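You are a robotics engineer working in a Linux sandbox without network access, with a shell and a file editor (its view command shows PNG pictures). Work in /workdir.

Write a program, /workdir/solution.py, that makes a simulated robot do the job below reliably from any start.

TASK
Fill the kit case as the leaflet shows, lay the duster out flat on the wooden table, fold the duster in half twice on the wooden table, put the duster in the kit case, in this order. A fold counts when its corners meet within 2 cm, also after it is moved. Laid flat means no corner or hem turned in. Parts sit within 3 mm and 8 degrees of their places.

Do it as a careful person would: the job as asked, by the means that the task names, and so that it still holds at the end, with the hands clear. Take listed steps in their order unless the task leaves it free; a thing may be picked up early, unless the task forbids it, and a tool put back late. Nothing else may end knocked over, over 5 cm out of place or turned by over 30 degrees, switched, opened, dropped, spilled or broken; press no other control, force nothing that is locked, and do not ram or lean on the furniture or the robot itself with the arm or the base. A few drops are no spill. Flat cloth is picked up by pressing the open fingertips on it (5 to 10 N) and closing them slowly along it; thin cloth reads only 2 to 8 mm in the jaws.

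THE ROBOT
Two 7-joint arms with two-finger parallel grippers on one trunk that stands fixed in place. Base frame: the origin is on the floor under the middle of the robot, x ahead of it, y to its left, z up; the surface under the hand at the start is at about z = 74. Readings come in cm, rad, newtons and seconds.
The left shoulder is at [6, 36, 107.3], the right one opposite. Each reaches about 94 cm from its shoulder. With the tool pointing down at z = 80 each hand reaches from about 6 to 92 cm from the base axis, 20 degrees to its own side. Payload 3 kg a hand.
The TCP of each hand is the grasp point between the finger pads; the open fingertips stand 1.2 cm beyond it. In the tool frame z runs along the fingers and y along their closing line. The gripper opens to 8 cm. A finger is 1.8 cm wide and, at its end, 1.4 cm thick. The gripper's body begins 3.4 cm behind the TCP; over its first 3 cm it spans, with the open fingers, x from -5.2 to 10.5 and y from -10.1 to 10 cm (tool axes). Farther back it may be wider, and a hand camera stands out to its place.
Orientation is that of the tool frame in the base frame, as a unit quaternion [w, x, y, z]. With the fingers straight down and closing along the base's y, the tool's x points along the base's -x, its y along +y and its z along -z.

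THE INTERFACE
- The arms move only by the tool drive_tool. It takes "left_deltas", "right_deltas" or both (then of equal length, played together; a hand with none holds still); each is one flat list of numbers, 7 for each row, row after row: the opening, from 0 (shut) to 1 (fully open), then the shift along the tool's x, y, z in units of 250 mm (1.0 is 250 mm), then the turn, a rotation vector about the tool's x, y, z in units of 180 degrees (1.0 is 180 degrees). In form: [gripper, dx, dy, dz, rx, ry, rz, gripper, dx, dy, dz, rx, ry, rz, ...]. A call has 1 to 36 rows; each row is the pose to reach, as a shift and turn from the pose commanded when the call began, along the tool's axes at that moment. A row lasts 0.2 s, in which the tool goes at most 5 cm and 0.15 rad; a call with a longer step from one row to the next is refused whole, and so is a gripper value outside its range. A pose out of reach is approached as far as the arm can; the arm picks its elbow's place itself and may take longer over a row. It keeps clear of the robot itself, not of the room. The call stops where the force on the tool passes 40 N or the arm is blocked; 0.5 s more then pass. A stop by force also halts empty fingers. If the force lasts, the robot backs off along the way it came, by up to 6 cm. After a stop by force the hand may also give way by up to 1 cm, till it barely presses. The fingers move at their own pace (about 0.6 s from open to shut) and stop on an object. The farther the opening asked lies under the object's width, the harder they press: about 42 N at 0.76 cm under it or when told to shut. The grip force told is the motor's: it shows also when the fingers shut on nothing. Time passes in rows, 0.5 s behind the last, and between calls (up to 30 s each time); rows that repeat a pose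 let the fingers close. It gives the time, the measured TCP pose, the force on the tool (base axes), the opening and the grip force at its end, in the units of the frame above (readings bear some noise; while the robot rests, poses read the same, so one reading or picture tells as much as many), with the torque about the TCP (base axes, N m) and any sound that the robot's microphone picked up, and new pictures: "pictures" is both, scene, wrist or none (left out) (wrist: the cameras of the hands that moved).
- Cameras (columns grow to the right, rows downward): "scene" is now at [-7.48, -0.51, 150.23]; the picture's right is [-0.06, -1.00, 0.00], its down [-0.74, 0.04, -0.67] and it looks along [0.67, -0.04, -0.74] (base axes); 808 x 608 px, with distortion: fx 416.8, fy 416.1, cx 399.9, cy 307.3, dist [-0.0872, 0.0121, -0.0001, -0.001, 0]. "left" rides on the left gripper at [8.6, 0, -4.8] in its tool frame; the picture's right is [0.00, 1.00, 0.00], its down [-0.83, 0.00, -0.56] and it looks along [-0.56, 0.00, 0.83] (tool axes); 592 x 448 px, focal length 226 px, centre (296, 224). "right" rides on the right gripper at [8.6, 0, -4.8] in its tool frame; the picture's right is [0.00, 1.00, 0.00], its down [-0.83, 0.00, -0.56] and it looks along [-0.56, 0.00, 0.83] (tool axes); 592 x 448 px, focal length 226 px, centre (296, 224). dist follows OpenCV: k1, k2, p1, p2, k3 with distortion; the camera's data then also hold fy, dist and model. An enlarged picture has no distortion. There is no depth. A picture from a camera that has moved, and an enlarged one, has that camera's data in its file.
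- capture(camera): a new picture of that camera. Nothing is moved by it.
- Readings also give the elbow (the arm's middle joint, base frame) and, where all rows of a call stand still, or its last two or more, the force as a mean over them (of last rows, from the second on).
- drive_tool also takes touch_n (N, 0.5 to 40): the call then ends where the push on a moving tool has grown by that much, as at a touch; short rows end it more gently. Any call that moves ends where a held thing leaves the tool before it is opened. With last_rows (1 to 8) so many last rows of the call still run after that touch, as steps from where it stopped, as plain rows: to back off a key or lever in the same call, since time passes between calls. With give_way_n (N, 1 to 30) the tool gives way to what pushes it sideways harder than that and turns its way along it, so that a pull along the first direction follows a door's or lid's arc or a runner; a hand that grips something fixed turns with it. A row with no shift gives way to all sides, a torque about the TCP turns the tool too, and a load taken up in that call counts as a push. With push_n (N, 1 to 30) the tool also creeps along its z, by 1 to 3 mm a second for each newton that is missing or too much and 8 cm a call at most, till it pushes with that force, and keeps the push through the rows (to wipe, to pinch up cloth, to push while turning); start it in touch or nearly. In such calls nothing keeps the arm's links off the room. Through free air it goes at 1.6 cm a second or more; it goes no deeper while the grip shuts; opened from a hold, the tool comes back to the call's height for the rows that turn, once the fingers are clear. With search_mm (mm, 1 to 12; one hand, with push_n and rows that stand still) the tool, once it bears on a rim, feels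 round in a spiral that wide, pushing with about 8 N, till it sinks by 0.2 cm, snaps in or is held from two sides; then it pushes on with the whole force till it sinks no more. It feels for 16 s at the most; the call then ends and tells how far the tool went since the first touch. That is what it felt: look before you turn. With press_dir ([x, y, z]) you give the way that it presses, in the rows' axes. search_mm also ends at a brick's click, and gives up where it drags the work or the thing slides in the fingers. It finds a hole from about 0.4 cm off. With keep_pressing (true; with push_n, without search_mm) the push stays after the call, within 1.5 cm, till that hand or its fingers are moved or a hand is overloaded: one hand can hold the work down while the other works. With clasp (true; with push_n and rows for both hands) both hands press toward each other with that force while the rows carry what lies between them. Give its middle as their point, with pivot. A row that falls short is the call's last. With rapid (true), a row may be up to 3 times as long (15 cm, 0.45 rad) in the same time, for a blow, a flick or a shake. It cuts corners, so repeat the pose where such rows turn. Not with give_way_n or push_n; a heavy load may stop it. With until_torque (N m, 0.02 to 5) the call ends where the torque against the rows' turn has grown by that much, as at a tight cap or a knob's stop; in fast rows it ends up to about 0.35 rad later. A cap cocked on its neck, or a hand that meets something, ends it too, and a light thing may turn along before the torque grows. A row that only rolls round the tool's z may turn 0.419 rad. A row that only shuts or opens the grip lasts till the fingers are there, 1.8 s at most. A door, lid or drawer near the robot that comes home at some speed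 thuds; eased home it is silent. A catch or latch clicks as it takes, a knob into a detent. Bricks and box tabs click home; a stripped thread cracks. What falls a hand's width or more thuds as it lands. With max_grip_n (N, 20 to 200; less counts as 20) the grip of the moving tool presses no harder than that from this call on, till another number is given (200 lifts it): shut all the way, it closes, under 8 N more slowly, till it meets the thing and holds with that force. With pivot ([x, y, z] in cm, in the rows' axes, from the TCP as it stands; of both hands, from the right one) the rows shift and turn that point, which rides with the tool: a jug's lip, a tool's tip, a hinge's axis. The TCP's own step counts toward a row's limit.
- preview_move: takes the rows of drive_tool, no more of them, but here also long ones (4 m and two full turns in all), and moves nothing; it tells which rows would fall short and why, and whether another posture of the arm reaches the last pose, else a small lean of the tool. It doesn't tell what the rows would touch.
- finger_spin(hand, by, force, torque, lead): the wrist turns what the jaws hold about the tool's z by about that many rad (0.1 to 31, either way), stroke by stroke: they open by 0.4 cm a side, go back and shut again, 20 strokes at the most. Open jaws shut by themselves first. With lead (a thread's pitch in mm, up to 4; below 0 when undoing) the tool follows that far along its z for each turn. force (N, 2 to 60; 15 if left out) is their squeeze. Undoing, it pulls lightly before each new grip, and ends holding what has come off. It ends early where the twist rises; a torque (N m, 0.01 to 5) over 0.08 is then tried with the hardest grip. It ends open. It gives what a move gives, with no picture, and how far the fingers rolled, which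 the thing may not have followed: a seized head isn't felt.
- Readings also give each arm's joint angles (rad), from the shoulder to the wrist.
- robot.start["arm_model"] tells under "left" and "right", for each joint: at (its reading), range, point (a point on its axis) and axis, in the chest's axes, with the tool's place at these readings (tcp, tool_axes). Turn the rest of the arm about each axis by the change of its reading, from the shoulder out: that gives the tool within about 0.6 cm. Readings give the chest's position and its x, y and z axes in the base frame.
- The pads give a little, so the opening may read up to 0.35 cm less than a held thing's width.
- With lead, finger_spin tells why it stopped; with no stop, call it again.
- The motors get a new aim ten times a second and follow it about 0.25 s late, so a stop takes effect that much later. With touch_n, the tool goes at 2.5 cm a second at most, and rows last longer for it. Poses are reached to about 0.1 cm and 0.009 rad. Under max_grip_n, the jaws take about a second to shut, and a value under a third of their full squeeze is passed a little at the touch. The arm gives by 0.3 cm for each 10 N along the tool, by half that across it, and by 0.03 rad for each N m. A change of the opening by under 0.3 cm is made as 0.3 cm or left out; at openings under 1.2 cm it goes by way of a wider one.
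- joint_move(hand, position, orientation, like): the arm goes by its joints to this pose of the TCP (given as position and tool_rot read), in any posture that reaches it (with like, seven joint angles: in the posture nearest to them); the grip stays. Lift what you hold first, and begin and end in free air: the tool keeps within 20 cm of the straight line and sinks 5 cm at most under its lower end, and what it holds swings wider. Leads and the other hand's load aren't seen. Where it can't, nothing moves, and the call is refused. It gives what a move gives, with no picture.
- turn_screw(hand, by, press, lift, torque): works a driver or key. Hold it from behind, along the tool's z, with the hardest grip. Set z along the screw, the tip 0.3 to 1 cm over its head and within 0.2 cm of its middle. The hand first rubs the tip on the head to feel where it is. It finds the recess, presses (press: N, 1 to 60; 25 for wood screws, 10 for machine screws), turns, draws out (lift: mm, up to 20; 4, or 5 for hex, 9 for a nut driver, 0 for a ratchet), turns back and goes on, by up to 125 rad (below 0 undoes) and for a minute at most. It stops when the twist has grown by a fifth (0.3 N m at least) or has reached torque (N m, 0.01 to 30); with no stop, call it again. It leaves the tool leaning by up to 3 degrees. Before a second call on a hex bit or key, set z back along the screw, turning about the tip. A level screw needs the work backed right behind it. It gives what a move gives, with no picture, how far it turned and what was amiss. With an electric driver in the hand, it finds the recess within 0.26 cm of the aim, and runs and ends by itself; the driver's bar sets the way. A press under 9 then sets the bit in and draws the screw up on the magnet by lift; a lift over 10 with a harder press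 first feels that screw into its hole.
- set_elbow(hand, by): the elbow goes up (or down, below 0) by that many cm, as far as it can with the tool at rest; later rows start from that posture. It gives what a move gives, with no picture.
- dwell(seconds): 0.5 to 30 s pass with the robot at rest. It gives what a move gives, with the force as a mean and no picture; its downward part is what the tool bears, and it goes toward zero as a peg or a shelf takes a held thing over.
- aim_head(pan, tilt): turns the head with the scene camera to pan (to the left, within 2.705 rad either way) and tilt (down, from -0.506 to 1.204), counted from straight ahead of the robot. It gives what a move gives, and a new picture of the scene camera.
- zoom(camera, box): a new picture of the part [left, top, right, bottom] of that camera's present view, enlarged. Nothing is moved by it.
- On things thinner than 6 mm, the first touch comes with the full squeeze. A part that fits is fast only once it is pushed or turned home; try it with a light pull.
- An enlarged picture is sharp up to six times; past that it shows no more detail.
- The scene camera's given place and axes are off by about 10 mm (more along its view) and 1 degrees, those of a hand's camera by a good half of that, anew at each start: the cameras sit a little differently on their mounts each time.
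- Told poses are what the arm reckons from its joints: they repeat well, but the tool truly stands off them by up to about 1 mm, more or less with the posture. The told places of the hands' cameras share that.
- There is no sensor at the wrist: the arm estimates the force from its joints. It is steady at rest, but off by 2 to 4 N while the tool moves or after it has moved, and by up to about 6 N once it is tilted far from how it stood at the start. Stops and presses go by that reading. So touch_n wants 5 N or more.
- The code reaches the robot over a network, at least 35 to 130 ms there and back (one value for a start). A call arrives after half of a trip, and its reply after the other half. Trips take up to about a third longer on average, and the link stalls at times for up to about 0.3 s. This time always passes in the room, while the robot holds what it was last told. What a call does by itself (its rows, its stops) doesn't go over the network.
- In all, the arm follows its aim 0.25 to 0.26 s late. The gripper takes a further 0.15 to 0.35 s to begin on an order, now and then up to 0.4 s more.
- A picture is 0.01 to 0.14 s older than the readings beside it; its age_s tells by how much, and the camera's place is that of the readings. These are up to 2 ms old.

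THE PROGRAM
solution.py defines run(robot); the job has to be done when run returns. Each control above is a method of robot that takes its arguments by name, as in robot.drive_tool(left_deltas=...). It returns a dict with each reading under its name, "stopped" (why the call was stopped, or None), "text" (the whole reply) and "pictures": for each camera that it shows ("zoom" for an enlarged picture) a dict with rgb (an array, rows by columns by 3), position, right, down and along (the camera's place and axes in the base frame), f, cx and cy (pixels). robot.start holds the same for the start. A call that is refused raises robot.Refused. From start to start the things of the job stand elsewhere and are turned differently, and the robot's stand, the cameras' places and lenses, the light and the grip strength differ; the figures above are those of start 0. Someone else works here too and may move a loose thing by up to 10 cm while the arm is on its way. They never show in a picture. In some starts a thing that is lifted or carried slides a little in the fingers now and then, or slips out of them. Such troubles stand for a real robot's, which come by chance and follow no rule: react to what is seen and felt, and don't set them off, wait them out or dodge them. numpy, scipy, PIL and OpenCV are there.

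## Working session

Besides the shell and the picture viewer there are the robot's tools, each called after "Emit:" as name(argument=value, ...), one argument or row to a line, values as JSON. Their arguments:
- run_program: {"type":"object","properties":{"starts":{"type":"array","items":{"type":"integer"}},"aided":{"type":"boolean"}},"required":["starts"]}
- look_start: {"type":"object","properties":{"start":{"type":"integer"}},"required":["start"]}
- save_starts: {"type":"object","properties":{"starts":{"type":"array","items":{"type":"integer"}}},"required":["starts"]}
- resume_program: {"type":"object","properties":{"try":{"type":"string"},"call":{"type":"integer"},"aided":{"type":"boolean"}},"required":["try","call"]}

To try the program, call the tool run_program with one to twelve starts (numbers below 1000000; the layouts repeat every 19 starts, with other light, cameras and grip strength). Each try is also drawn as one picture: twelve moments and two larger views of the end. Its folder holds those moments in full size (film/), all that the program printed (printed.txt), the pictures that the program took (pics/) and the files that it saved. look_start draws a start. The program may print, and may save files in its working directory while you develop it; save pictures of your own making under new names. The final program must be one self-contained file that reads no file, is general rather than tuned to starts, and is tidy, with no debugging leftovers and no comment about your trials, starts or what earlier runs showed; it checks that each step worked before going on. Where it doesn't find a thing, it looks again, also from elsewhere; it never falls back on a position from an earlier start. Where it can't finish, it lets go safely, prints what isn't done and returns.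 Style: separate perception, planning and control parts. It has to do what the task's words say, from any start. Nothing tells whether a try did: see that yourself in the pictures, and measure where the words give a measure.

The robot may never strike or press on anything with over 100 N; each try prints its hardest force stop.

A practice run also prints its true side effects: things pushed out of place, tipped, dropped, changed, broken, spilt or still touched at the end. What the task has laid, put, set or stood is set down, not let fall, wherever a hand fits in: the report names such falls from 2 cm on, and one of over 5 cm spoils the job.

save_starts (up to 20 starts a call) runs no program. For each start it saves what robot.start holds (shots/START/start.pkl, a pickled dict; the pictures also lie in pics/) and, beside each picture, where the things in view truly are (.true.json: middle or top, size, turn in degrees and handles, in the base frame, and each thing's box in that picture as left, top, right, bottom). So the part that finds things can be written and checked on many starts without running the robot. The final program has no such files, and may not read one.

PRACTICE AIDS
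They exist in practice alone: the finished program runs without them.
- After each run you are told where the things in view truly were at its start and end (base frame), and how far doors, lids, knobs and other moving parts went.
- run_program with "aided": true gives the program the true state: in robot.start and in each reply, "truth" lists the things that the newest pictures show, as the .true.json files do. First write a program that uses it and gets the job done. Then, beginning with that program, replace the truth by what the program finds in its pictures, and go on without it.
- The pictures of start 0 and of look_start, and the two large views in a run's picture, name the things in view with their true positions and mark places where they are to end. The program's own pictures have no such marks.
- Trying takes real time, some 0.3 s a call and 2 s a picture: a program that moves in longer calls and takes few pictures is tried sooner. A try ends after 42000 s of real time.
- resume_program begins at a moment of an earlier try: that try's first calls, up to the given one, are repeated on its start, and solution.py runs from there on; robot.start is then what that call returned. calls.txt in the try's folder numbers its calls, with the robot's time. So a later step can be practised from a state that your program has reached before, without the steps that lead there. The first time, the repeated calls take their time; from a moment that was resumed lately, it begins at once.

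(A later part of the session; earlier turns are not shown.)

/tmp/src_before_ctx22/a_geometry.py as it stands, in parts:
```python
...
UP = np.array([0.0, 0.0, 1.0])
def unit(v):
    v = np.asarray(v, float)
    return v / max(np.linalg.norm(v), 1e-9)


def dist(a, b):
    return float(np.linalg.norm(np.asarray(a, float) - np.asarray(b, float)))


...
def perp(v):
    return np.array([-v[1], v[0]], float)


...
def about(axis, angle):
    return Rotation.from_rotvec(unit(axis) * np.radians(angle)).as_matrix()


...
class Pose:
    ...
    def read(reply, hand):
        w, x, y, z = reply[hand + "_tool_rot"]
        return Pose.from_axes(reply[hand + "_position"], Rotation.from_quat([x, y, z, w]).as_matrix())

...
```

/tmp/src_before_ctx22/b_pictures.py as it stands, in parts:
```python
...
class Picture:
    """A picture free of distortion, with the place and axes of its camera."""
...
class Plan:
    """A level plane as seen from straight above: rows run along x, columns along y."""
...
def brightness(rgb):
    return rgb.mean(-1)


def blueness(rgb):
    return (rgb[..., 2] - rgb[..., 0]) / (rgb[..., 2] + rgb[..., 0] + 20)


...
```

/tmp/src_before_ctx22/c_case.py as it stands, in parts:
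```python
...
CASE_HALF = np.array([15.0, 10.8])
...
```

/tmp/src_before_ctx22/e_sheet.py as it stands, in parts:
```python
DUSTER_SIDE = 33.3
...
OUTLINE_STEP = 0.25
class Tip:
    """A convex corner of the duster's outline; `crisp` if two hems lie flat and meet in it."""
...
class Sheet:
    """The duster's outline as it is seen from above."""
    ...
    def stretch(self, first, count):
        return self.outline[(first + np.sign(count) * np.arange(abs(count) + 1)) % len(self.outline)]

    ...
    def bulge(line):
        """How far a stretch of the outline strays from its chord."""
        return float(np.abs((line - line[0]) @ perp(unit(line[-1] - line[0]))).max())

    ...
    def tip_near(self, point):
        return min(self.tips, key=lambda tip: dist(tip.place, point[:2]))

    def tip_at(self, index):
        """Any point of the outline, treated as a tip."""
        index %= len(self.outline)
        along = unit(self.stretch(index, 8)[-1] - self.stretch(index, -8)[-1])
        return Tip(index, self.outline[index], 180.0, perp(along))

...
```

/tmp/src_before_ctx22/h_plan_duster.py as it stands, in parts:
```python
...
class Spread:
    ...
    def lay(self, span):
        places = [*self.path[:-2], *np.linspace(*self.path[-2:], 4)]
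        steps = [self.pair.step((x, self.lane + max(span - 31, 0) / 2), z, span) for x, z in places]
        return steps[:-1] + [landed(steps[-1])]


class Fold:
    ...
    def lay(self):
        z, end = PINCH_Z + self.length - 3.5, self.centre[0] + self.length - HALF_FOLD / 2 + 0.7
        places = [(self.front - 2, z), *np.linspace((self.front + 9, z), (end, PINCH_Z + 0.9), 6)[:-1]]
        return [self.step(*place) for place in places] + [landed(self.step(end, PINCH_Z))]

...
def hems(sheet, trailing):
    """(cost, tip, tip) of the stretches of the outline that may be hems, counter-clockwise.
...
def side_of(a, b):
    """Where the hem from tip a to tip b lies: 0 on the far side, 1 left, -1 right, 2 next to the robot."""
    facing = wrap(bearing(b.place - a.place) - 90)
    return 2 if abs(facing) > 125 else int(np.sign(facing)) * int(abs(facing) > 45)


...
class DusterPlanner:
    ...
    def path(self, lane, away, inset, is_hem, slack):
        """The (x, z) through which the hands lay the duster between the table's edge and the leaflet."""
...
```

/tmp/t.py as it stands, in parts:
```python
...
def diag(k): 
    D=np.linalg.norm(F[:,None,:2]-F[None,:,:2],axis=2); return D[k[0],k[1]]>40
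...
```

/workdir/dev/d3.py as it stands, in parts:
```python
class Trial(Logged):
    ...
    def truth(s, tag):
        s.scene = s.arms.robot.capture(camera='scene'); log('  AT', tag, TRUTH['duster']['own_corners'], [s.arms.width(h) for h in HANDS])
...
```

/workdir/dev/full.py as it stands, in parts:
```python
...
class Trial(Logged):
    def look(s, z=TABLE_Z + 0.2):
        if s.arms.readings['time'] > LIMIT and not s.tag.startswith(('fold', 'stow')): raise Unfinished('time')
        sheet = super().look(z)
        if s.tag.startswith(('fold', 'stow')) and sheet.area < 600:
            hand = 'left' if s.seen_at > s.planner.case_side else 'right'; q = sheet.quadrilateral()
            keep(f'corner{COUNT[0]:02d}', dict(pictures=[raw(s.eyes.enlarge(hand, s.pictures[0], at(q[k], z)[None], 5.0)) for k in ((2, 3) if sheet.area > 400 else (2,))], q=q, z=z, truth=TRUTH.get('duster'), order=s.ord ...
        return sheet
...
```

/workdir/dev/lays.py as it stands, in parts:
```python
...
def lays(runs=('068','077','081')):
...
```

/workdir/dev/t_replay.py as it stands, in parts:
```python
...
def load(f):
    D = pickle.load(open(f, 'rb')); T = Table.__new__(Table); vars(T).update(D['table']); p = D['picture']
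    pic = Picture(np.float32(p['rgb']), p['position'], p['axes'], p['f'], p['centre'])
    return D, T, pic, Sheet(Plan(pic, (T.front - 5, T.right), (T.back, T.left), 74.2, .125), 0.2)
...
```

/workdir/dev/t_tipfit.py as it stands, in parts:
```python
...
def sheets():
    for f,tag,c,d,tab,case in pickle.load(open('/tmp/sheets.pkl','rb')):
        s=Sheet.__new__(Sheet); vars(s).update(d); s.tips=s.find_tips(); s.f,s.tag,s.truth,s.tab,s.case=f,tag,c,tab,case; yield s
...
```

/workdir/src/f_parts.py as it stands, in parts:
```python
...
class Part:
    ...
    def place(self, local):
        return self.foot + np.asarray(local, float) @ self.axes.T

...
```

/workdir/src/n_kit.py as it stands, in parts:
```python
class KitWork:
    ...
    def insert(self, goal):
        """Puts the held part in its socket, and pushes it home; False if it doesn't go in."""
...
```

View /workdir/v/a.png

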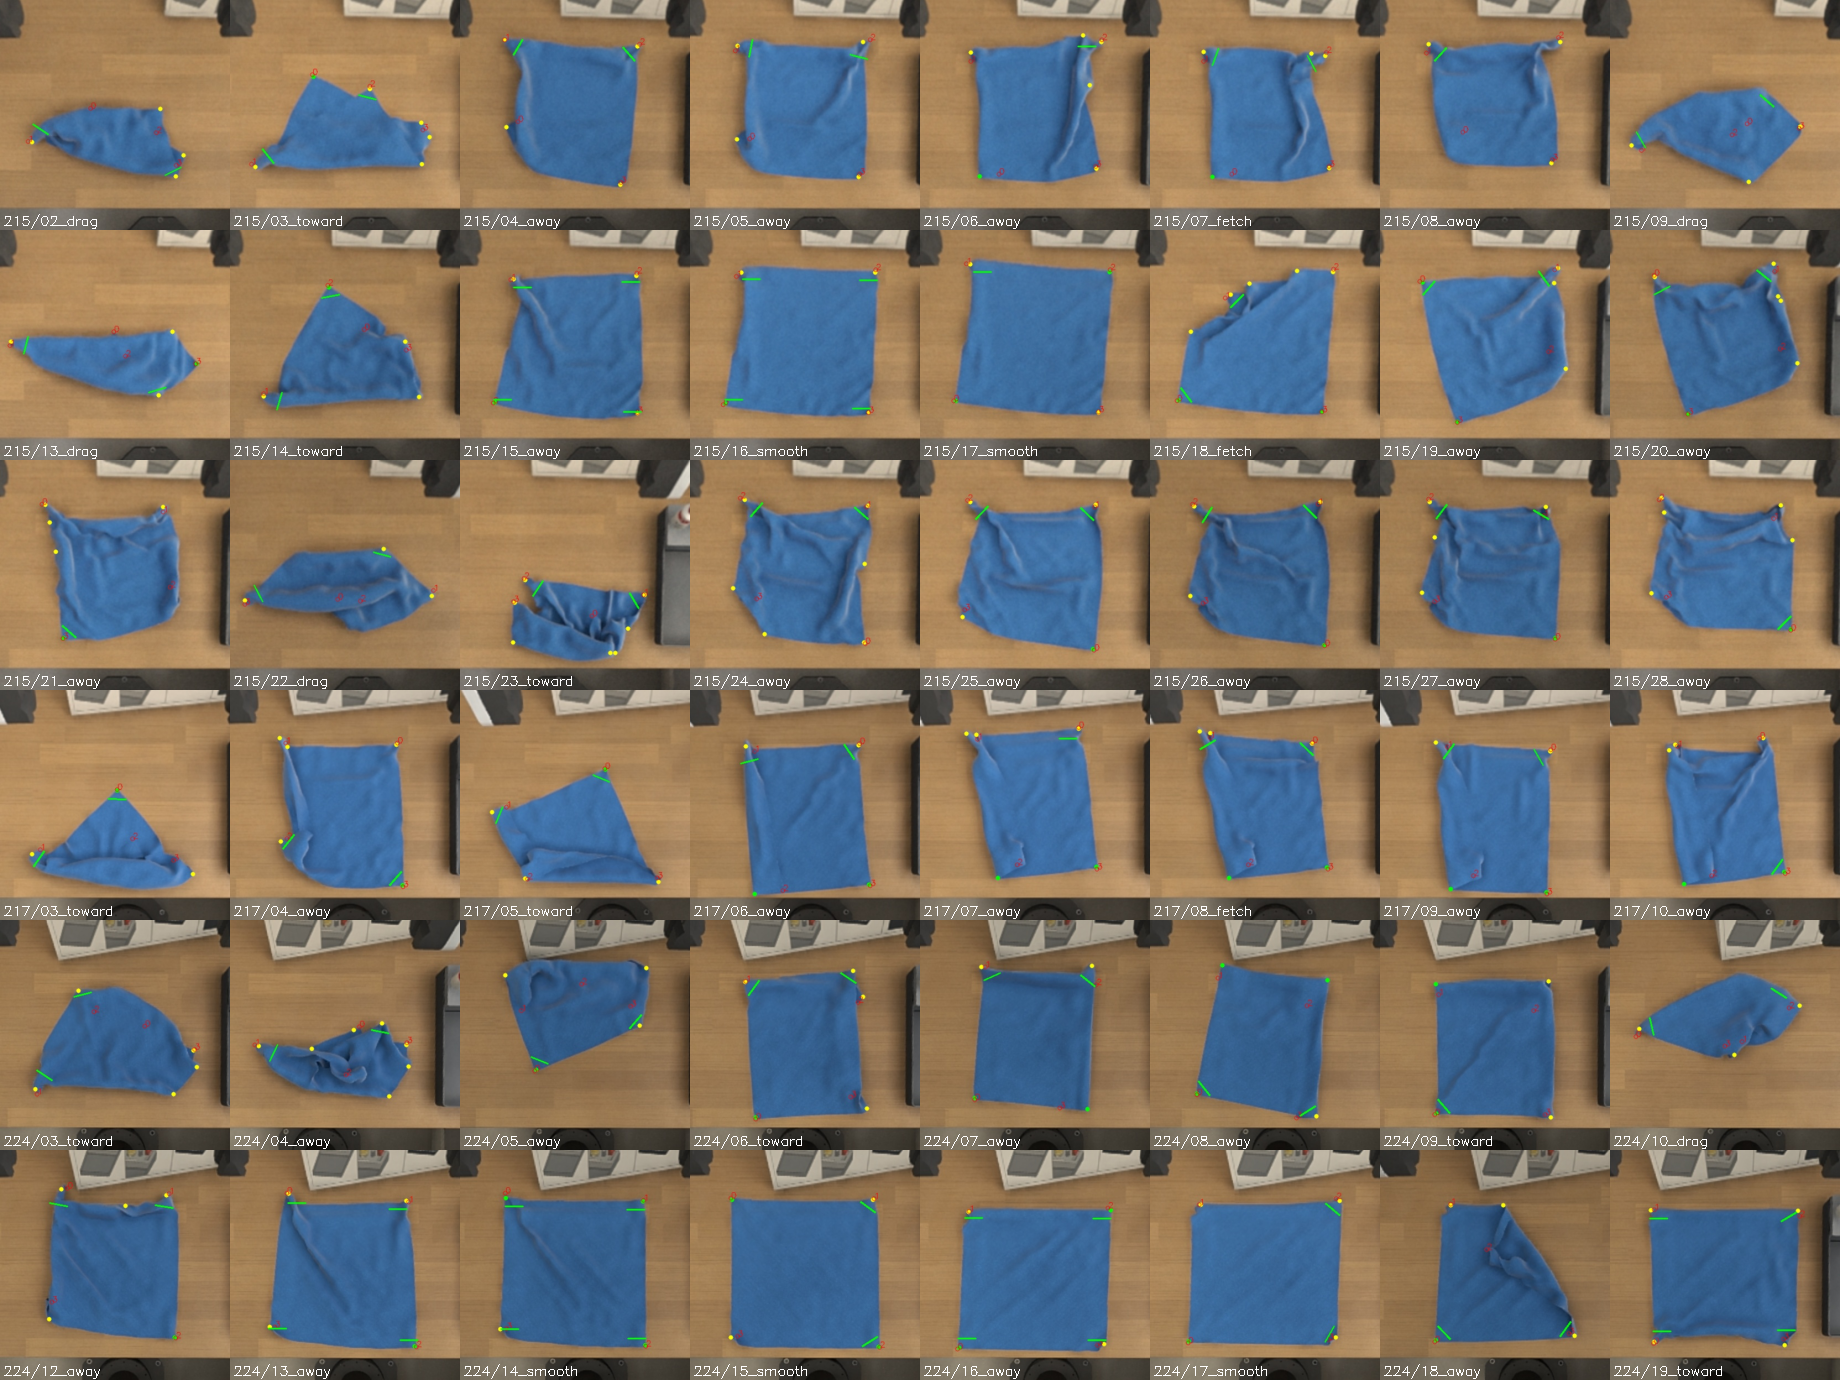

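```bash
cd /workdir && cat dev/t_hem2.py | head -60; cat dev/t_corner.py | head -30; ls runs/081_start215 | head -8; ls runs/0{68,77,81}_start*/look*.pkl | wc -l; cat src/b_pictures.py | sed -n 1,120p
```

```text
exec(open('dev/t_tipfit.py').read().split("if __name__=='__main__'")[0])
S=[s for s in sheets() if 260<s.area<1040 and s.tag!='drag']
def good(s,a,b,r):
    D=[np.linalg.norm(s.truth[:,:2]-t.place,axis=1) for t in(a,b)]; k=[d.argmin() for d in D]
    return max(d.min() for d in D)<r and (k[0]-k[1])%2==1
def cands(sheet):
    ends = [sheet.tip_at(tip.index + way * int(run / OUTLINE_STEP - 3)) for tip in sheet.tips if tip.crisp for way, run in zip((-1, 1), tip.runs)]
    ends = [end for end in ends if dist(end.place, sheet.tip_near(end.place).place) > 4]
    tr={'toward':1,'away':-1}.get(sheet.tag,0); out=[]
    for a,b in itertools.permutations(sheet.tips+ends,2):
        L=dist(a.place,b.place); count=(b.index-a.index)%len(sheet.outline)
        if 19<L<35.8 and count<len(sheet.outline)/2:
            xs=np.array([a.place[0],b.place[0]])-sheet.middle[0]
            out.append(([1,sum(dist(t.place,sheet.middle) for t in(a,b))/10,max(L-33.3,0),sum(np.clip(t.angle-92,0,50) for t in(a,b))/10,(tr*xs).max()/10,a.crisp+b.crisp,min(sheet.bulge(sheet.stretch(a.index,count)),8),max(33.3-L,0)/10,sum(np.clip(80-t.angle,0,50) for t in(a,b))/10],good(sheet,a,b,2.5),good(sheet,a,b,5)))
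    return out
C=[cands(s) for s in S]; X=np.array([c[0] for k in C for c in k],float); y=np.array([(c[1]+0.+c[2])/2 for k in C for c in k])
for cols in ([0,1,2,3,4],[0,1,2,3,4,5],[0,1,2,3,4,5,6],list(range(9))):
    w,_=logit(X[:,cols],y); res=[]
    for lo,hi in((0,750),(750,2000)):
        B=[max(k,key=lambda c:np.array(c[0])[cols]@w) for s,k in zip(S,C) if k and lo<=s.area<hi]; res.append((sum(b[1] for b in B),sum(b[2] for b in B),len(B)))
    print(w,res)
for lo,hi in((0,750),(750,2000)):
    r=[]
    for s in S:
        if lo<=s.area<hi:
            tr={'toward':1,'away':-1}.get(s.tag,0); H=[(c+(0.5-tr)*((a.place+b.place)/2-s.middle)[0]/8,a,b) for c,a,b in hems(s) if c<9]
            if H: _,a,b=min(H,key=lambda h:h[0]); r.append((good(s,a,b,2.5),good(s,a,b,5)))
    print('present',np.sum(r,0),len(r))
w,_=logit(X[:,:7],y); sc=[(max(np.array(c[0])[:7]@w for c in k),max(k,key=lambda c:np.array(c[0])[:7]@w)[2]) for s,k in zip(S,C) if k and s.area<750]
for lo in np.arange(-3,2,.5): q=[g for v,g in sc if lo<=v<lo+.5]; print(lo,len(q),q and round(np.mean(q),2),end=' | ')
import glob, pickle, sys
for f in sorted(glob.glob('/workdir/src/*.py')): exec(open(f).read())
np.set_printoptions(precision=1, suppress=True, linewidth=200)
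def pic_of(p): return Picture(np.float32(p['rgb']), p['position'], p['axes'], p['f'], p['centre'])
def firsts(run):
    for d in sorted(glob.glob(f'runs/{run}_*')):
        last = None
        for f in sorted(glob.glob(d + '/corner*.pkl')):
            D = pickle.load(open(f, 'rb')); n = int(f[-6:-4]); key = D['tag']
            if last != (key, n - 1): yield f, D
            last = (key, n)
if __name__ == '__main__':
    tiles = []
    for f, D in firsts(sys.argv[1]):
        q = D['q']; c = np.array(D['truth']['own_corners'])[D['order']]; sides = np.linalg.norm(q - np.roll(q, 1, 0), axis=1)
        print(f[5:], D['tag'], sides, 'diag', round(dist(q[0], q[2]) - dist(q[1], q[3]), 1), *((c[1] - c[0], c[2] - c[3]) if len(D['pictures']) == 2 else (c[1:] - c[0]).round(1).tolist()))
        for p, k in zip(D['pictures'], (2, 3)):
            pic = pic_of(p); low = q[k] - [1.5, 5.5 if k == 2 else 1.5]; P = Plan(pic, low, low + 7, D['z'] + .1, .03); g = brightness(P.rgb * [0, 1, 2])
            mid = np.median(g[blueness(P.rgb) > 0.25]); im = cv2.cvtColor(np.uint8(np.clip((g / mid - 1) * 300 + 140, 0, 255)), cv2.COLOR_GRAY2BGR)[::-1, ::-1].copy()
            for j, pt in enumerate(c):
                s = pic.on_level(pic.project(pt), D['z'] + .1); cv2.circle(im, (int(im.shape[1] - 1 - (s[1] - low[1]) / .03), int(im.shape[0] - 1 - (s[0] - low[0]) / .03)), 3, [(0, 0, 255), (0, 255, 0), (255, 0, 0), (0, 255, 255)][j], 1)
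            im = im[:230, :230].copy(); cv2.putText(im, f.split('start')[1][:-4].replace('corner', '') + D['tag'], (2, 12), 0, .45, (0, 255, 255)); tiles.append(im)
    tiles = tiles[int(sys.argv[2]) if len(sys.argv) > 2 else 0:][:40]; tiles += [tiles[0] * 0] * (-len(tiles) % 8)
    cv2.imwrite('v/a.png', np.vstack([np.hstack(tiles[k:k + 8]) for k in range(0, len(tiles), 8)]))
calls.txt
film
film.png
log.txt
look01.pkl
look02.pkl
look03.pkl
look04.pkl
857


# =====================================================================================
# Perception
# =====================================================================================

class Picture:
    """A picture free of distortion, with the place and axes of its camera."""

    def __init__(self, rgb, position, axes, f, centre):
        self.rgb, self.position, self.axes, self.f, self.centre = rgb, position, axes, f, centre

    @staticmethod
    def read(data):
        axes = Rotation.from_matrix([data["right"], data["down"], data["along"]]).as_matrix()
        return Picture(np.ascontiguousarray(data["rgb"], np.float32),
                       np.array(data["position"], float), axes, data["f"],
                       np.array([data["cx"], data["cy"]]))

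    def remounted(self, mount):
        """The same picture from a camera shifted (cm) and turned (rad) along its own axes."""
        return Picture(self.rgb, self.position + mount[:3] @ self.axes,
                       Rotation.from_rotvec(mount[3:6]).as_matrix() @ self.axes,
                       self.f, self.centre)

    def tinted(self, gains):
        return Picture(self.rgb * np.float32(gains), self.position, self.axes, self.f, self.centre)

    def above_fingers(self):
        """The part of a hand's whole picture that its fingers leave free."""
        return Picture(self.rgb[:int(0.645 * len(self.rgb))], self.position, self.axes, self.f, self.centre)

    def painted(self, things, colour):
        """The picture with convex things, given by points, painted over."""
        rgb = self.rgb.copy()
        for points in things:
            cv2.fillConvexPoly(rgb, cv2.convexHull(np.int32(self.project(points))), colour.tolist())
        return Picture(rgb, self.position, self.axes, self.f, self.centre)

    @property
    def size(self):
        return np.array(self.rgb.shape[1::-1])

    def project(self, points):
        seen = (np.asarray(points, float) - self.position) @ self.axes.T
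        return self.f * seen[..., :2] / np.maximum(seen[..., 2:], 1e-2) + self.centre

    def rays(self, pixels):
        flat = (np.asarray(pixels, float) - self.centre) / self.f
        return np.concatenate([flat, np.ones_like(flat[..., :1])], -1) @ self.axes

    def on_level(self, pixels, z):
        rays = self.rays(pixels)
        return self.position + rays * (z - self.position[2]) / np.minimum(rays[..., 2:], -1e-6)

    def shows(self, pixels, margin=1.0):
        return np.all((pixels > margin) & (pixels < self.size - margin), axis=-1)

    def sample(self, pixels, image=None):
        where = np.float32(pixels - 0.5)
        return cv2.remap(self.rgb if image is None else image, where[..., 0], where[..., 1],
                         cv2.INTER_LINEAR)

    def box_round(self, points, margin=6):
        pixels = self.project(points)
        low = np.clip(pixels.min(0) - margin, 0, self.size - 16)
        high = np.clip(pixels.max(0) + margin, low + 16, self.size)
        return [int(v) for v in (*low, *high)]


class Plan:
    """A level plane as seen from straight above: rows run along x, columns along y."""

    def __init__(self, picture, low, high, z, cell):
        self.low, self.cell = np.array(low, float), cell
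        x, y = np.meshgrid(np.arange(low[0], high[0], cell), np.arange(low[1], high[1], cell),
                           indexing="ij")
        self.places = np.stack([x, y], -1)
        pixels = picture.project(np.stack([x, y, np.full_like(x, z)], -1))
        self.seen = picture.shows(pixels)
        self.rgb = picture.sample(pixels)


def trace_edges(picture, image, points, normals, reach, signed=True):
    """Finds a model's edges in `image`, within `reach` cm along their normals.

    With `signed`, only steps that rise along the normal count. Returns for each point the
    pixel of the edge, the direction across it, the pixels per cm and the step's strength.
    """
    start = picture.project(points)
    along = (picture.project(points + normals * 0.01) - start) / 0.01
    scale = np.linalg.norm(along, axis=1)
    offsets = np.linspace(-reach, reach, 41)
    pixels = start[:, None] + along[:, None] * offsets[None, :, None]
    profile = picture.sample(pixels, image).reshape(len(points), len(offsets), -1)
    blur = np.clip(0.7 / (np.median(scale) * (offsets[1] - offsets[0])), 0.7, 6)
    slope = ndimage.gaussian_filter1d(profile, blur, axis=1, order=1, mode="nearest") * blur
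    slope = np.maximum(slope[..., 0], 0) if signed else np.linalg.norm(slope, axis=2)
    best = np.argmax(slope * (1 - 0.4 * (offsets / reach) ** 2), axis=1).clip(1, len(offsets) - 2)
    before, peak, after = (slope[np.arange(len(points)), best + k] for k in (-1, 0, 1))
    between = np.clip(0.5 * (after - before) / np.maximum(2 * peak - before - after, 1e-6), -1, 1)
    found = offsets[best] + between * (offsets[1] - offsets[0])
    strength = peak * picture.shows(pixels).all(1) * (np.abs(found) < 0.9 * reach)
    return start + along * found[:, None], along / scale[:, None], scale, strength


def brightness(rgb):
    return rgb.mean(-1)


def blueness(rgb):
    return (rgb[..., 2] - rgb[..., 0]) / (rgb[..., 2] + rgb[..., 0] + 20)


def largest_patch(mask, weight=None):
    labels, count = ndimage.label(mask)
    if count == 0:
        return mask
    sizes = ndimage.sum(mask if weight is None else weight, labels, np.arange(1, count + 1))
    return labels == 1 + np.argmax(sizes)
```

```bash
cd /workdir && cat > dev/mksheets.py <<'EOF'
import glob, pickle, sys, re, os
for f in sorted(glob.glob('/workdir/src/*.py')): exec(open(f).read())
def pic_of(p): return Picture(np.float32(p['rgb']), p['position'], p['axes'], p['f'], p['centre'])
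from multiprocessing import Pool
def one(f):
    D = pickle.load(open(f, 'rb'))
    if not D.get('truth'): return None
    t = D['table']; pic = pic_of(D['picture'])
    plan = Plan(pic, (t['front'] - 5, t['right']), (t['back'], t['left']), 74.2, 0.125)
    cx, cy, yaw = D['case']; loc = (plan.places - [cx, cy]) @ about(UP, yaw)[:2, :2]
    s = Sheet(plan, np.where(np.all(np.abs(loc) < CASE_HALF + 1, -1), 0.3, 0.2))
    if not s.found: return None
    s.inside = None
    return dict(f=f, d=f.split('/')[1], n=int(re.findall(r'look(\d+)', f)[0]), tag=D['tag'], truth=np.array(D['truth']['own_corners']), area=s.area, middle=s.middle, outline=s.outline, tips=[vars(k) for k in s.tips], table=t, case=D['case'])
if __name__ == '__main__':
    old = pickle.load(open('dev/sheets.pkl', 'rb')) if os.path.exists('dev/sheets.pkl') and 'new' not in sys.argv else []
    have = {s['f'] for s in old}
    F = [f for r in sys.argv[1:] for f in sorted(glob.glob(f'runs/{r}_start*/look*.pkl')) if f not in have]
    with Pool(2) as p: S = old + [s for s in p.map(one, F) if s]
    pickle.dump(S, open('dev/sheets.pkl', 'wb')); print(len(S))
EOF
python3 -c "
import pickle,glob
for r in ('068','077','081'):
    D=pickle.load(open(sorted(glob.glob(f'/workdir/runs/{r}_start*/look*.pkl'))[3],'rb')); print(r, list(D), D.get('case'))
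"; time python3 dev/mksheets.py new 068 077 081
```

```text
068 ['picture', 'truth', 'table', 'tag', 'case', 'mount'] (np.float64(54.91096699197016), np.float64(-34.078406098966596), np.float64(0.3385270238778252))
077 ['picture', 'truth', 'table', 'tag', 'case', 'mount'] (np.float64(54.722451349316465), np.float64(-34.608929443310124), np.float64(-0.6826540120989856))
081 ['picture', 'truth', 'table', 'tag', 'case', 'mount'] (np.float64(54.82142755223662), np.float64(-44.73060666107468), np.float64(2.086697025078714))
857
real	1m12.442s
user	2m5.714s
sys	0m15.791s
```

```bash
cd /workdir && cat > dev/t_hem3.py <<'EOF'
import glob, pickle, sys, re
for f in sorted(glob.glob('/workdir/src/*.py')): exec(open(f).read())
sys.path.insert(0, 'dev'); from lays import lays
np.set_printoptions(precision=2, suppress=True, linewidth=200)
def sheets():
    out = []
    R = {(r['d'], r['after']['n']): r for r in lays(('068', '077', '081', '082', '083', '084'))}
    last = None
    for D in pickle.load(open('dev/sheets.pkl', 'rb')):
        s = Sheet.__new__(Sheet); s.__dict__.update(D); s.tips = [Tip(**t) for t in D['tips']]; s.found = True
        if (s.d, s.n) in R: last = R[s.d, s.n]
        elif s.tag not in ('smooth', 'fetch') or (last and last['d'] != s.d): last = None
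        s.lay = last; out.append(s)
    return out
def logit(X, y, l2=0.3):
    w = np.zeros(X.shape[1])
    for _ in range(30):
        p = 1 / (1 + np.exp(-X @ w)); H = (X * (p * (1 - p))[:, None]).T @ X + l2 * np.eye(len(w)); w += np.linalg.solve(H, X.T @ (y - p) - l2 * w)
    return w, np.sqrt(np.diag(np.linalg.inv(H)))
def good(s, a, b, r):
    D = [np.linalg.norm(s.truth[:, :2] - t.place, axis=1) for t in (a, b)]; k = [d.argmin() for d in D]
    return max(d.min() for d in D) < r and (k[0] - k[1]) % 2 == 1
if __name__ == '__main__':
    S = [s for s in sheets() if s.tag in ('away', 'toward', 'smooth') and s.area > 300 and s.lay]
    for lo, hi in ((300, 480), (480, 700), (700, 900), (900, 1040)):
        for way in ('away', 'toward'):
            T = [s for s in S if lo < s.area <= hi and s.lay['way'] == way and s.tag != 'smooth']; row = []
            for side in (0, 1, -1, 2):
                C = [[(c, a, b) for c, a, b in hems(s, -1 if way == 'away' else 1) if side_of(a, b) == side] for s in T]
                B = [(min(c, key=lambda h: h[0]), s) for c, s in zip(C, T) if c]
                row.append(f"side {side:2d}: any {sum(any(good(s,a,b,3) for _,a,b in c) for c,s in zip(C,T)):2d} best {sum(good(s,h[1],h[2],3) for h,s in B):2d}/{len(B):2d}")
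            print(lo, hi, f'{way:6s}', len(T), ' | '.join(row))
EOF
python3 dev/t_hem3.py
```

```text
300 480 away   26 side  0: any 12 best  6/23 | side  1: any  8 best  8/14 | side -1: any  6 best  6/16 | side  2: any  7 best  4/23
300 480 toward 59 side  0: any 36 best 31/54 | side  1: any 10 best 10/25 | side -1: any 10 best 10/35 | side  2: any  4 best  3/52
480 700 away   38 side  0: any 15 best 13/36 | side  1: any  9 best  9/22 | side -1: any 18 best 18/25 | side  2: any 12 best 11/36
480 700 toward 50 side  0: any 31 best 29/50 | side  1: any 25 best 24/37 | side -1: any 14 best 13/42 | side  2: any  7 best  4/44
700 900 away   58 side  0: any 44 best 42/58 | side  1: any 30 best 29/57 | side -1: any 37 best 37/57 | side  2: any 17 best 16/57
700 900 toward 18 side  0: any 11 best 10/18 | side  1: any 15 best 14/18 | side -1: any  6 best  5/18 | side  2: any  8 best  7/18
900 1040 away   60 side  0: any 56 best 56/60 | side  1: any 56 best 56/60 | side -1: any 54 best 54/60 | side  2: any 55 best 55/60
900 1040 toward 8 side  0: any  8 best  8/ 8 | side  1: any  7 best  7/ 8 | side -1: any  8 best  8/ 8 | side  2: any  7 best  7/ 8
```

```bash
cd /workdir && cat > dev/t_hem4.py <<'EOF'
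exec(open('dev/t_hem3.py').read().split("if __name__")[0])
S = [s for s in sheets() if s.tag in ('away', 'toward', 'smooth') and 300 < s.area < 1000 and s.lay]
NAMES = '1 far long blunt trailed crisp bulge short sharp runs held2 short*area wide'.split()
def cands(sheet):
    ends = [sheet.tip_at(tip.index + way * int(run / OUTLINE_STEP - 3)) for tip in sheet.tips if tip.crisp for way, run in zip((-1, 1), tip.runs)]
    ends = [end for end in ends if dist(end.place, sheet.tip_near(end.place).place) > 4]
    tr = {'toward': 1, 'away': -1}[sheet.lay['way']]; out = []
    for a, b in itertools.permutations(sheet.tips + ends, 2):
        L = dist(a.place, b.place); count = (b.index - a.index) % len(sheet.outline)
        if 19 < L < 36.5 and count < len(sheet.outline) / 2:
            xs = np.array([a.place[0], b.place[0]]) - sheet.middle[0]; side = side_of(a, b); same = side == (0 if tr < 0 else 2)
            depth = ((sheet.outline - a.place) @ perp(unit(b.place - a.place))).max()
            out.append(dict(x=[1, sum(dist(t.place, sheet.middle) for t in (a, b)) / 10, max(L - 33.6, 0), sum(np.clip(t.angle - 92, 0, 50) for t in (a, b)) / 10, (tr * xs).max() / 10, a.crisp + b.crisp,
                        min(sheet.bulge(sheet.stretch(a.index, count)), 8), max(32.5 - L, 0) / 10, sum(np.clip(80 - t.angle, 0, 50) for t in (a, b)) / 10, min(a.runs[1], b.runs[0], 25) / 10, same,
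                        max(32.5 - L, 0) / 10 * np.clip((sheet.area - 500) / 300, 0, 1), depth / 10], y=(good(sheet, a, b, 2.5) + 0. + good(sheet, a, b, 4)) / 2, side=side, same=same, L=L,
                        old=5.5 + sum(np.clip(tip.angle - 92, 0, 50) / 21 - dist(tip.place, sheet.middle) / 6 - 0.25 * tip.crisp for tip in (a, b)) + 3.7 * max(L - DUSTER_SIDE - (sheet.area > 850), 0) - (tr * xs).max() / 36))
    return out
C = [cands(s) for s in S]
for lo, hi in ((300, 650), (650, 1000)):
    K = [[c for c in k if not c['same']] for s, k in zip(S, C) if lo < s.area <= hi]; K = [k for k in K if k]
    X = np.array([c['x'] for k in K for c in k], float); y = np.array([c['y'] for k in K for c in k])
    print(lo, hi, len(K), 'possible', sum(max(c['y'] for c in k) for k in K), 'old', sum(min(k, key=lambda c: c['old'])['y'] for k in K))
    for cols in ([0, 1, 2, 3, 4, 5], [0, 1, 2, 3, 4, 5, 7], [0, 1, 2, 3, 4, 5, 6, 7, 8, 9, 12]):
        w, se = logit(X[:, cols], y)
        print('  ', ' '.join(f'{NAMES[c]}={v:.2f}({e:.2f})' for c, v, e in zip(cols, w, se)), '->', sum(max(k, key=lambda c: np.array(c['x'])[cols] @ w)['y'] for k in K))
    for side in (0, 1, -1, 2):
        print('   side', side, [(b, len(q), round(np.mean(q), 2)) for b in np.arange(-3, 2.1, 1) for q in [[c['y'] for k in K for c in k if c['side'] == side and b <= c['old'] < b + 1]] if q])
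EOF
python3 dev/t_hem4.py | sed 's/np.float64//g'
```

```text
300 650 155 possible 124.0 old 92.5
   1=-5.05(0.88) far=1.50(0.28) long=-3.63(1.11) blunt=-0.43(0.05) trailed=0.39(0.29) crisp=0.06(0.19) -> 93.0
   1=-5.48(1.01) far=1.62(0.32) long=-3.55(1.11) blunt=-0.43(0.05) trailed=0.34(0.30) crisp=0.06(0.19) short=0.23(0.27) -> 93.0
   1=0.80(1.37) far=0.19(0.44) long=-3.13(1.14) blunt=-0.37(0.06) trailed=-0.39(0.40) crisp=0.03(0.21) bulge=-0.34(0.05) short=-1.38(0.42) sharp=0.13(0.07) runs=0.01(0.20) wide=0.52(0.34) -> 97.5
   side 0 [((-2.0), 4, (0.88)), ((-1.0), 39, (0.69)), ((0.0), 71, (0.51)), ((1.0), 61, (0.3)), ((2.0), 58, (0.11))]
   side 1 [((-2.0), 13, (0.81)), ((-1.0), 32, (0.69)), ((0.0), 27, (0.37)), ((1.0), 19, (0.16)), ((2.0), 24, (0.02))]
   side -1 [((-2.0), 5, (0.8)), ((-1.0), 32, (0.55)), ((0.0), 32, (0.36)), ((1.0), 33, (0.27)), ((2.0), 35, (0.11))]
   side 2 [((-2.0), 1, (0.0)), ((-1.0), 27, (0.41)), ((0.0), 27, (0.2)), ((1.0), 32, (0.14)), ((2.0), 25, (0.04))]
650 1000 156 possible 151.5 old 133.0
   1=-7.09(1.13) far=2.21(0.28) long=-2.74(1.02) blunt=-0.50(0.05) trailed=-0.39(0.35) crisp=0.05(0.16) -> 131.0
   1=-4.95(1.17) far=2.09(0.29) long=-3.43(1.04) blunt=-0.48(0.05) trailed=-1.17(0.37) crisp=0.12(0.17) short=-1.85(0.32) -> 136.0
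   1=0.63(1.46) far=-0.44(0.53) long=-2.06(1.10) blunt=-0.41(0.06) trailed=-2.19(0.46) crisp=-0.25(0.20) bulge=-0.38(0.07) short=-4.39(0.52) sharp=-0.04(0.08) runs=-0.10(0.15) wide=2.67(0.58) -> 138.5
   side 0 [((-3.0), 4, (1.0)), ((-2.0), 13, (0.62)), ((-1.0), 7, (0.71)), ((0.0), 11, (0.55)), ((1.0), 13, (0.08)), ((2.0), 11, (0.0))]
   side 1 [((-3.0), 35, (0.93)), ((-2.0), 73, (0.71)), ((-1.0), 30, (0.52)), ((0.0), 44, (0.25)), ((1.0), 53, (0.04)), ((2.0), 16, (0.0))]
   side -1 [((-3.0), 51, (0.86)), ((-2.0), 53, (0.73)), ((-1.0), 31, (0.55)), ((0.0), 33, (0.26)), ((1.0), 40, (0.05)), ((2.0), 26, (0.04))]
   side 2 [((-3.0), 30, (0.85)), ((-2.0), 29, (0.48)), ((-1.0), 34, (0.6)), ((0.0), 39, (0.28)), ((1.0), 44, (0.1)), ((2.0), 15, (0.0))]
```

```bash
cd /workdir && cat > dev/t_defect.py <<'EOF'
exec(open('dev/t_hem3.py').read().split("if __name__")[0])
def pic_of(p): return Picture(np.float32(p['rgb']), p['position'], p['axes'], p['f'], p['centre'])
want = sys.argv[1:]; tiles = []
for a in want:
    st, ns = a.split(':')
    for n in ns.split(','):
        D = pickle.load(open(glob.glob(f'runs/{st}/look{int(n):02d}.pkl')[0], 'rb')); c = np.array(D['truth']['own_corners']); m = c.mean(0)[:2]
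        P = Plan(pic_of(D['picture']), m - 21, m + 21, 74.2, 0.095); g = brightness(P.rgb * [0, 1, 2]); mid = np.median(g[blueness(P.rgb) > 0.25])
        im = np.where((blueness(P.rgb) > 0.2)[..., None], np.clip((g / mid - 1) * 350 + 130, 0, 255)[..., None], P.rgb[..., ::-1]).astype(np.uint8)[::-1, ::-1].copy()
        for k, p in enumerate(c):
            q = (int(im.shape[1] - 1 - (p[1] - P.low[1]) / P.cell), int(im.shape[0] - 1 - (p[0] - P.low[0]) / P.cell)); cv2.circle(im, q, 3, (0, 0, 255), 1); cv2.putText(im, f'{k}:{p[2]-74:.1f}', (q[0] - 20, q[1] - 6), 0, .45, (0, 255, 255))
        cv2.putText(im, f"{st[-3:]}/{n} {D['tag']}", (150, 220), 0, .6, (0, 255, 0)); tiles.append(im[:440, :440])
tiles += [tiles[0] * 0] * (-len(tiles) % 4)
cv2.imwrite('v/a.png', np.vstack([np.hstack(tiles[k:k + 4]) for k in range(0, len(tiles), 4)]))
EOF
python3 dev/t_defect.py 081_start214:6,7,9,12,15,16 081_start224:15,17,21,24 081_start226:7,10
```

```text
(no output)
```

View /workdir/v/a.png

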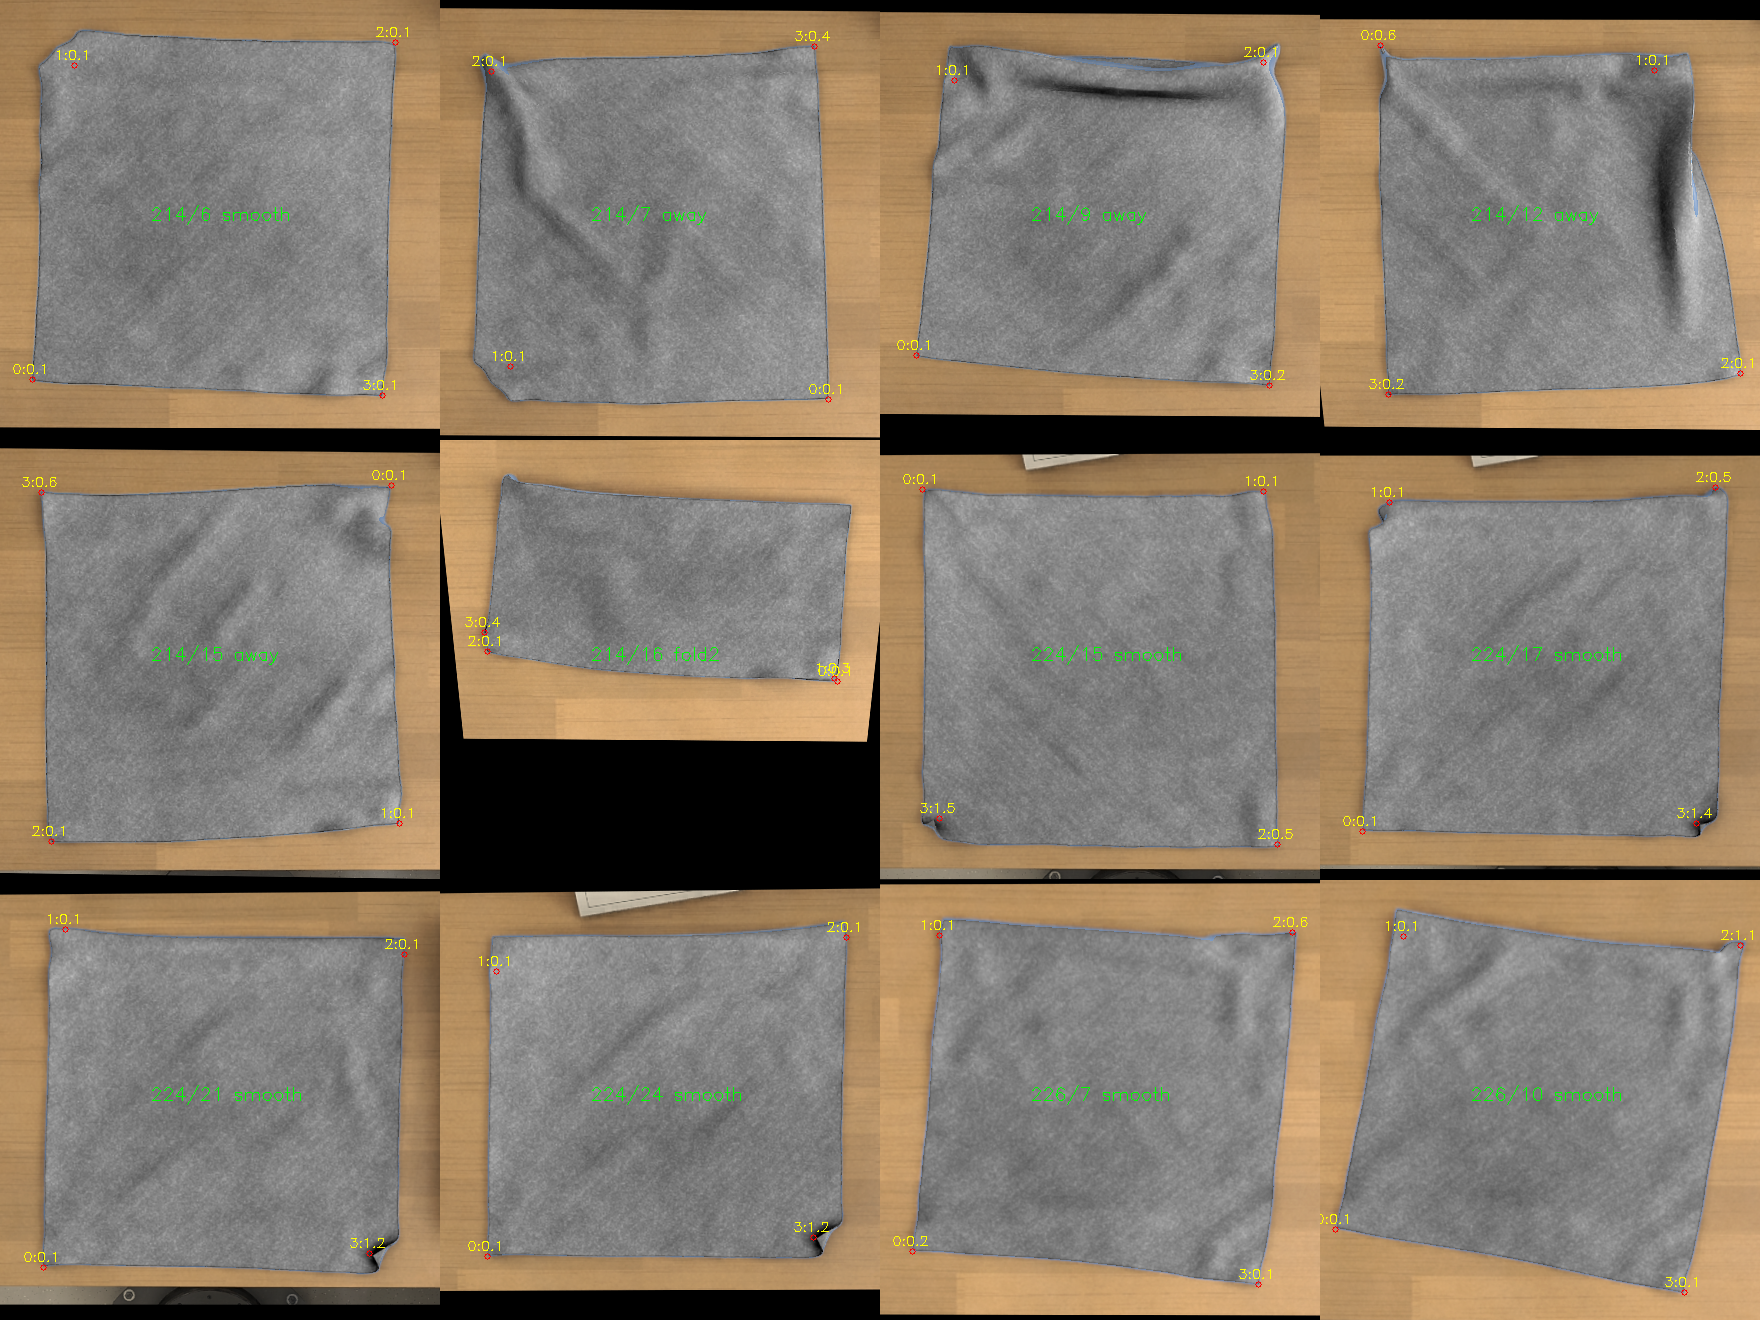

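```bash
cd /workdir && cat > dev/t_hem5.py <<'EOF'
exec(open('dev/t_hem4.py').read().split("for lo, hi in ((300, 650)")[0])
K = [(s, [c for c in k if not c['same']]) for s, k in zip(S, C)]; K = [(s, k) for s, k in K if k]
X = np.array([c['x'] for _, k in K for c in k], float); y = np.array([c['y'] for _, k in K for c in k])
for cols in ([0, 1, 2, 3, 6, 7], [0, 1, 2, 3, 6, 11], [0, 1, 2, 3, 6, 7, 11], [0, 2, 3, 6, 7, 12], [0, 1, 2, 3, 6, 7, 11, 12]):
    w, se = logit(X[:, cols], y)
    print(' '.join(f'{NAMES[c]}={v:.2f}({e:.2f})' for c, v, e in zip(cols, w, se)), '->', [sum(max(k, key=lambda c: np.array(c['x'])[cols] @ w)['y'] for s, k in K if lo < s.area <= hi) for lo, hi in ((0, 650), (650, 1000))])
# outcome of true and fresh hems
R = lays(); 
def show(name, T):
    if T: a = np.array([r['final']['area'] for r in T]); print(f"{name:30s} n={len(T):3d} before {np.mean([r['before']['area'] for r in T]):4.0f} after {a.mean():4.0f} P>700 {np.mean(a>700):.2f} P>900 {np.mean(a>900):.2f} P>1060 {np.mean(a>1060):.2f} flat {np.mean([r['final']['area']>1060 and r['final']['short']<.75 for r in T]):.2f} dt {np.mean([r['after']['t']-r['before']['t'] for r in T]):.0f}")
for lo, hi in ((0, 700), (700, 900), (900, 1200)):
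    for name, f in (('far', lambda r: r['way'] == 'away' and abs(r['turn']) < 45), ('side', lambda r: r['way'] == 'away' and abs(r['turn']) >= 45), ('toward', lambda r: r['way'] == 'toward')):
        T = [r for r in R if lo < r['before']['area'] <= hi and f(r) and r['before']['tag'] != 'drag']
        true = lambda r: r['off'][1] < 5 and (r['k'][0] - r['k'][1]) % 2
        fresh = lambda r: not r['prev'] or set(r['prev'].get('k', ())) != set(r['k'])
        show(f'{lo}-{hi} {name} true fresh', [r for r in T if true(r) and fresh(r)]); show(f'{lo}-{hi} {name} true same', [r for r in T if true(r) and not fresh(r)]); show(f'{lo}-{hi} {name} false', [r for r in T if not true(r)])
EOF
python3 dev/t_hem5.py | sed 's/np.float64//g'
```

```text
1=1.69(0.87) far=0.20(0.20) long=-3.87(1.07) blunt=-0.44(0.04) bulge=-0.32(0.04) short=-1.67(0.24) -> [(95.0), (140.0)]
1=-3.03(0.62) far=1.38(0.16) long=-3.74(1.07) blunt=-0.37(0.04) bulge=-0.28(0.03) short*area=-2.84(0.32) -> [(98.5), (138.5)]
1=-2.02(1.02) far=1.15(0.24) long=-3.81(1.07) blunt=-0.37(0.04) bulge=-0.31(0.04) short=-0.37(0.30) short*area=-2.57(0.38) -> [(99.5), (138.5)]
1=1.40(0.50) long=-3.75(1.07) blunt=-0.44(0.04) bulge=-0.30(0.04) short=-1.80(0.19) wide=0.38(0.15) -> [(95.0), (140.0)]
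1=-1.42(1.07) far=0.72(0.35) long=-3.68(1.07) blunt=-0.38(0.04) bulge=-0.30(0.04) short=-0.70(0.35) short*area=-2.50(0.39) wide=0.40(0.24) -> [(101.0), (139.5)]
0-700 far true fresh           n= 36 before  478 after  778 P>700 0.61 P>900 0.31 P>1060 0.19 flat 0.17 dt 49
0-700 far true same            n=  5 before  467 after  649 P>700 0.20 P>900 0.00 P>1060 0.00 flat 0.00 dt 46
0-700 far false                n= 39 before  486 after  557 P>700 0.21 P>900 0.05 P>1060 0.00 flat 0.00 dt 46
0-700 side true fresh          n= 16 before  547 after  763 P>700 0.69 P>900 0.44 P>1060 0.25 flat 0.12 dt 55
0-700 side true same           n=  4 before  581 after  726 P>700 0.25 P>900 0.25 P>1060 0.00 flat 0.00 dt 52
0-700 side false               n=  8 before  498 after  555 P>700 0.12 P>900 0.12 P>1060 0.00 flat 0.00 dt 55
0-700 toward true fresh        n= 12 before  527 after  720 P>700 0.50 P>900 0.17 P>1060 0.17 flat 0.08 dt 47
0-700 toward true same         n=  1 before  480 after  466 P>700 0.00 P>900 0.00 P>1060 0.00 flat 0.00 dt 43
0-700 toward false             n= 25 before  453 after  557 P>700 0.20 P>900 0.00 P>1060 0.00 flat 0.00 dt 43
700-900 far true fresh         n=  6 before  781 after  973 P>700 1.00 P>900 0.67 P>1060 0.50 flat 0.33 dt 46
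700-900 far true same          n= 24 before  802 after  804 P>700 0.92 P>900 0.12 P>1060 0.04 flat 0.00 dt 47
700-900 far false              n=  2 before  762 after  776 P>700 1.00 P>900 0.00 P>1060 0.00 flat 0.00 dt 44
700-900 side true fresh        n= 12 before  796 after  886 P>700 0.83 P>900 0.58 P>1060 0.42 flat 0.33 dt 59
700-900 side false             n=  2 before  770 after  906 P>700 1.00 P>900 0.50 P>1060 0.00 flat 0.00 dt 58
700-900 toward true fresh      n=  9 before  799 after  946 P>700 0.89 P>900 0.78 P>1060 0.22 flat 0.00 dt 42
700-900 toward false           n=  1 before  733 after  732 P>700 1.00 P>900 0.00 P>1060 0.00 flat 0.00 dt 42
900-1200 far true fresh        n=  4 before 1016 after 1002 P>700 1.00 P>900 1.00 P>1060 0.00 flat 0.00 dt 48
900-1200 side true fresh       n= 43 before 1007 after 1055 P>700 1.00 P>900 0.98 P>1060 0.53 flat 0.33 dt 56
900-1200 side false            n=  2 before 1102 after  980 P>700 1.00 P>900 0.50 P>1060 0.50 flat 0.00 dt 55
```

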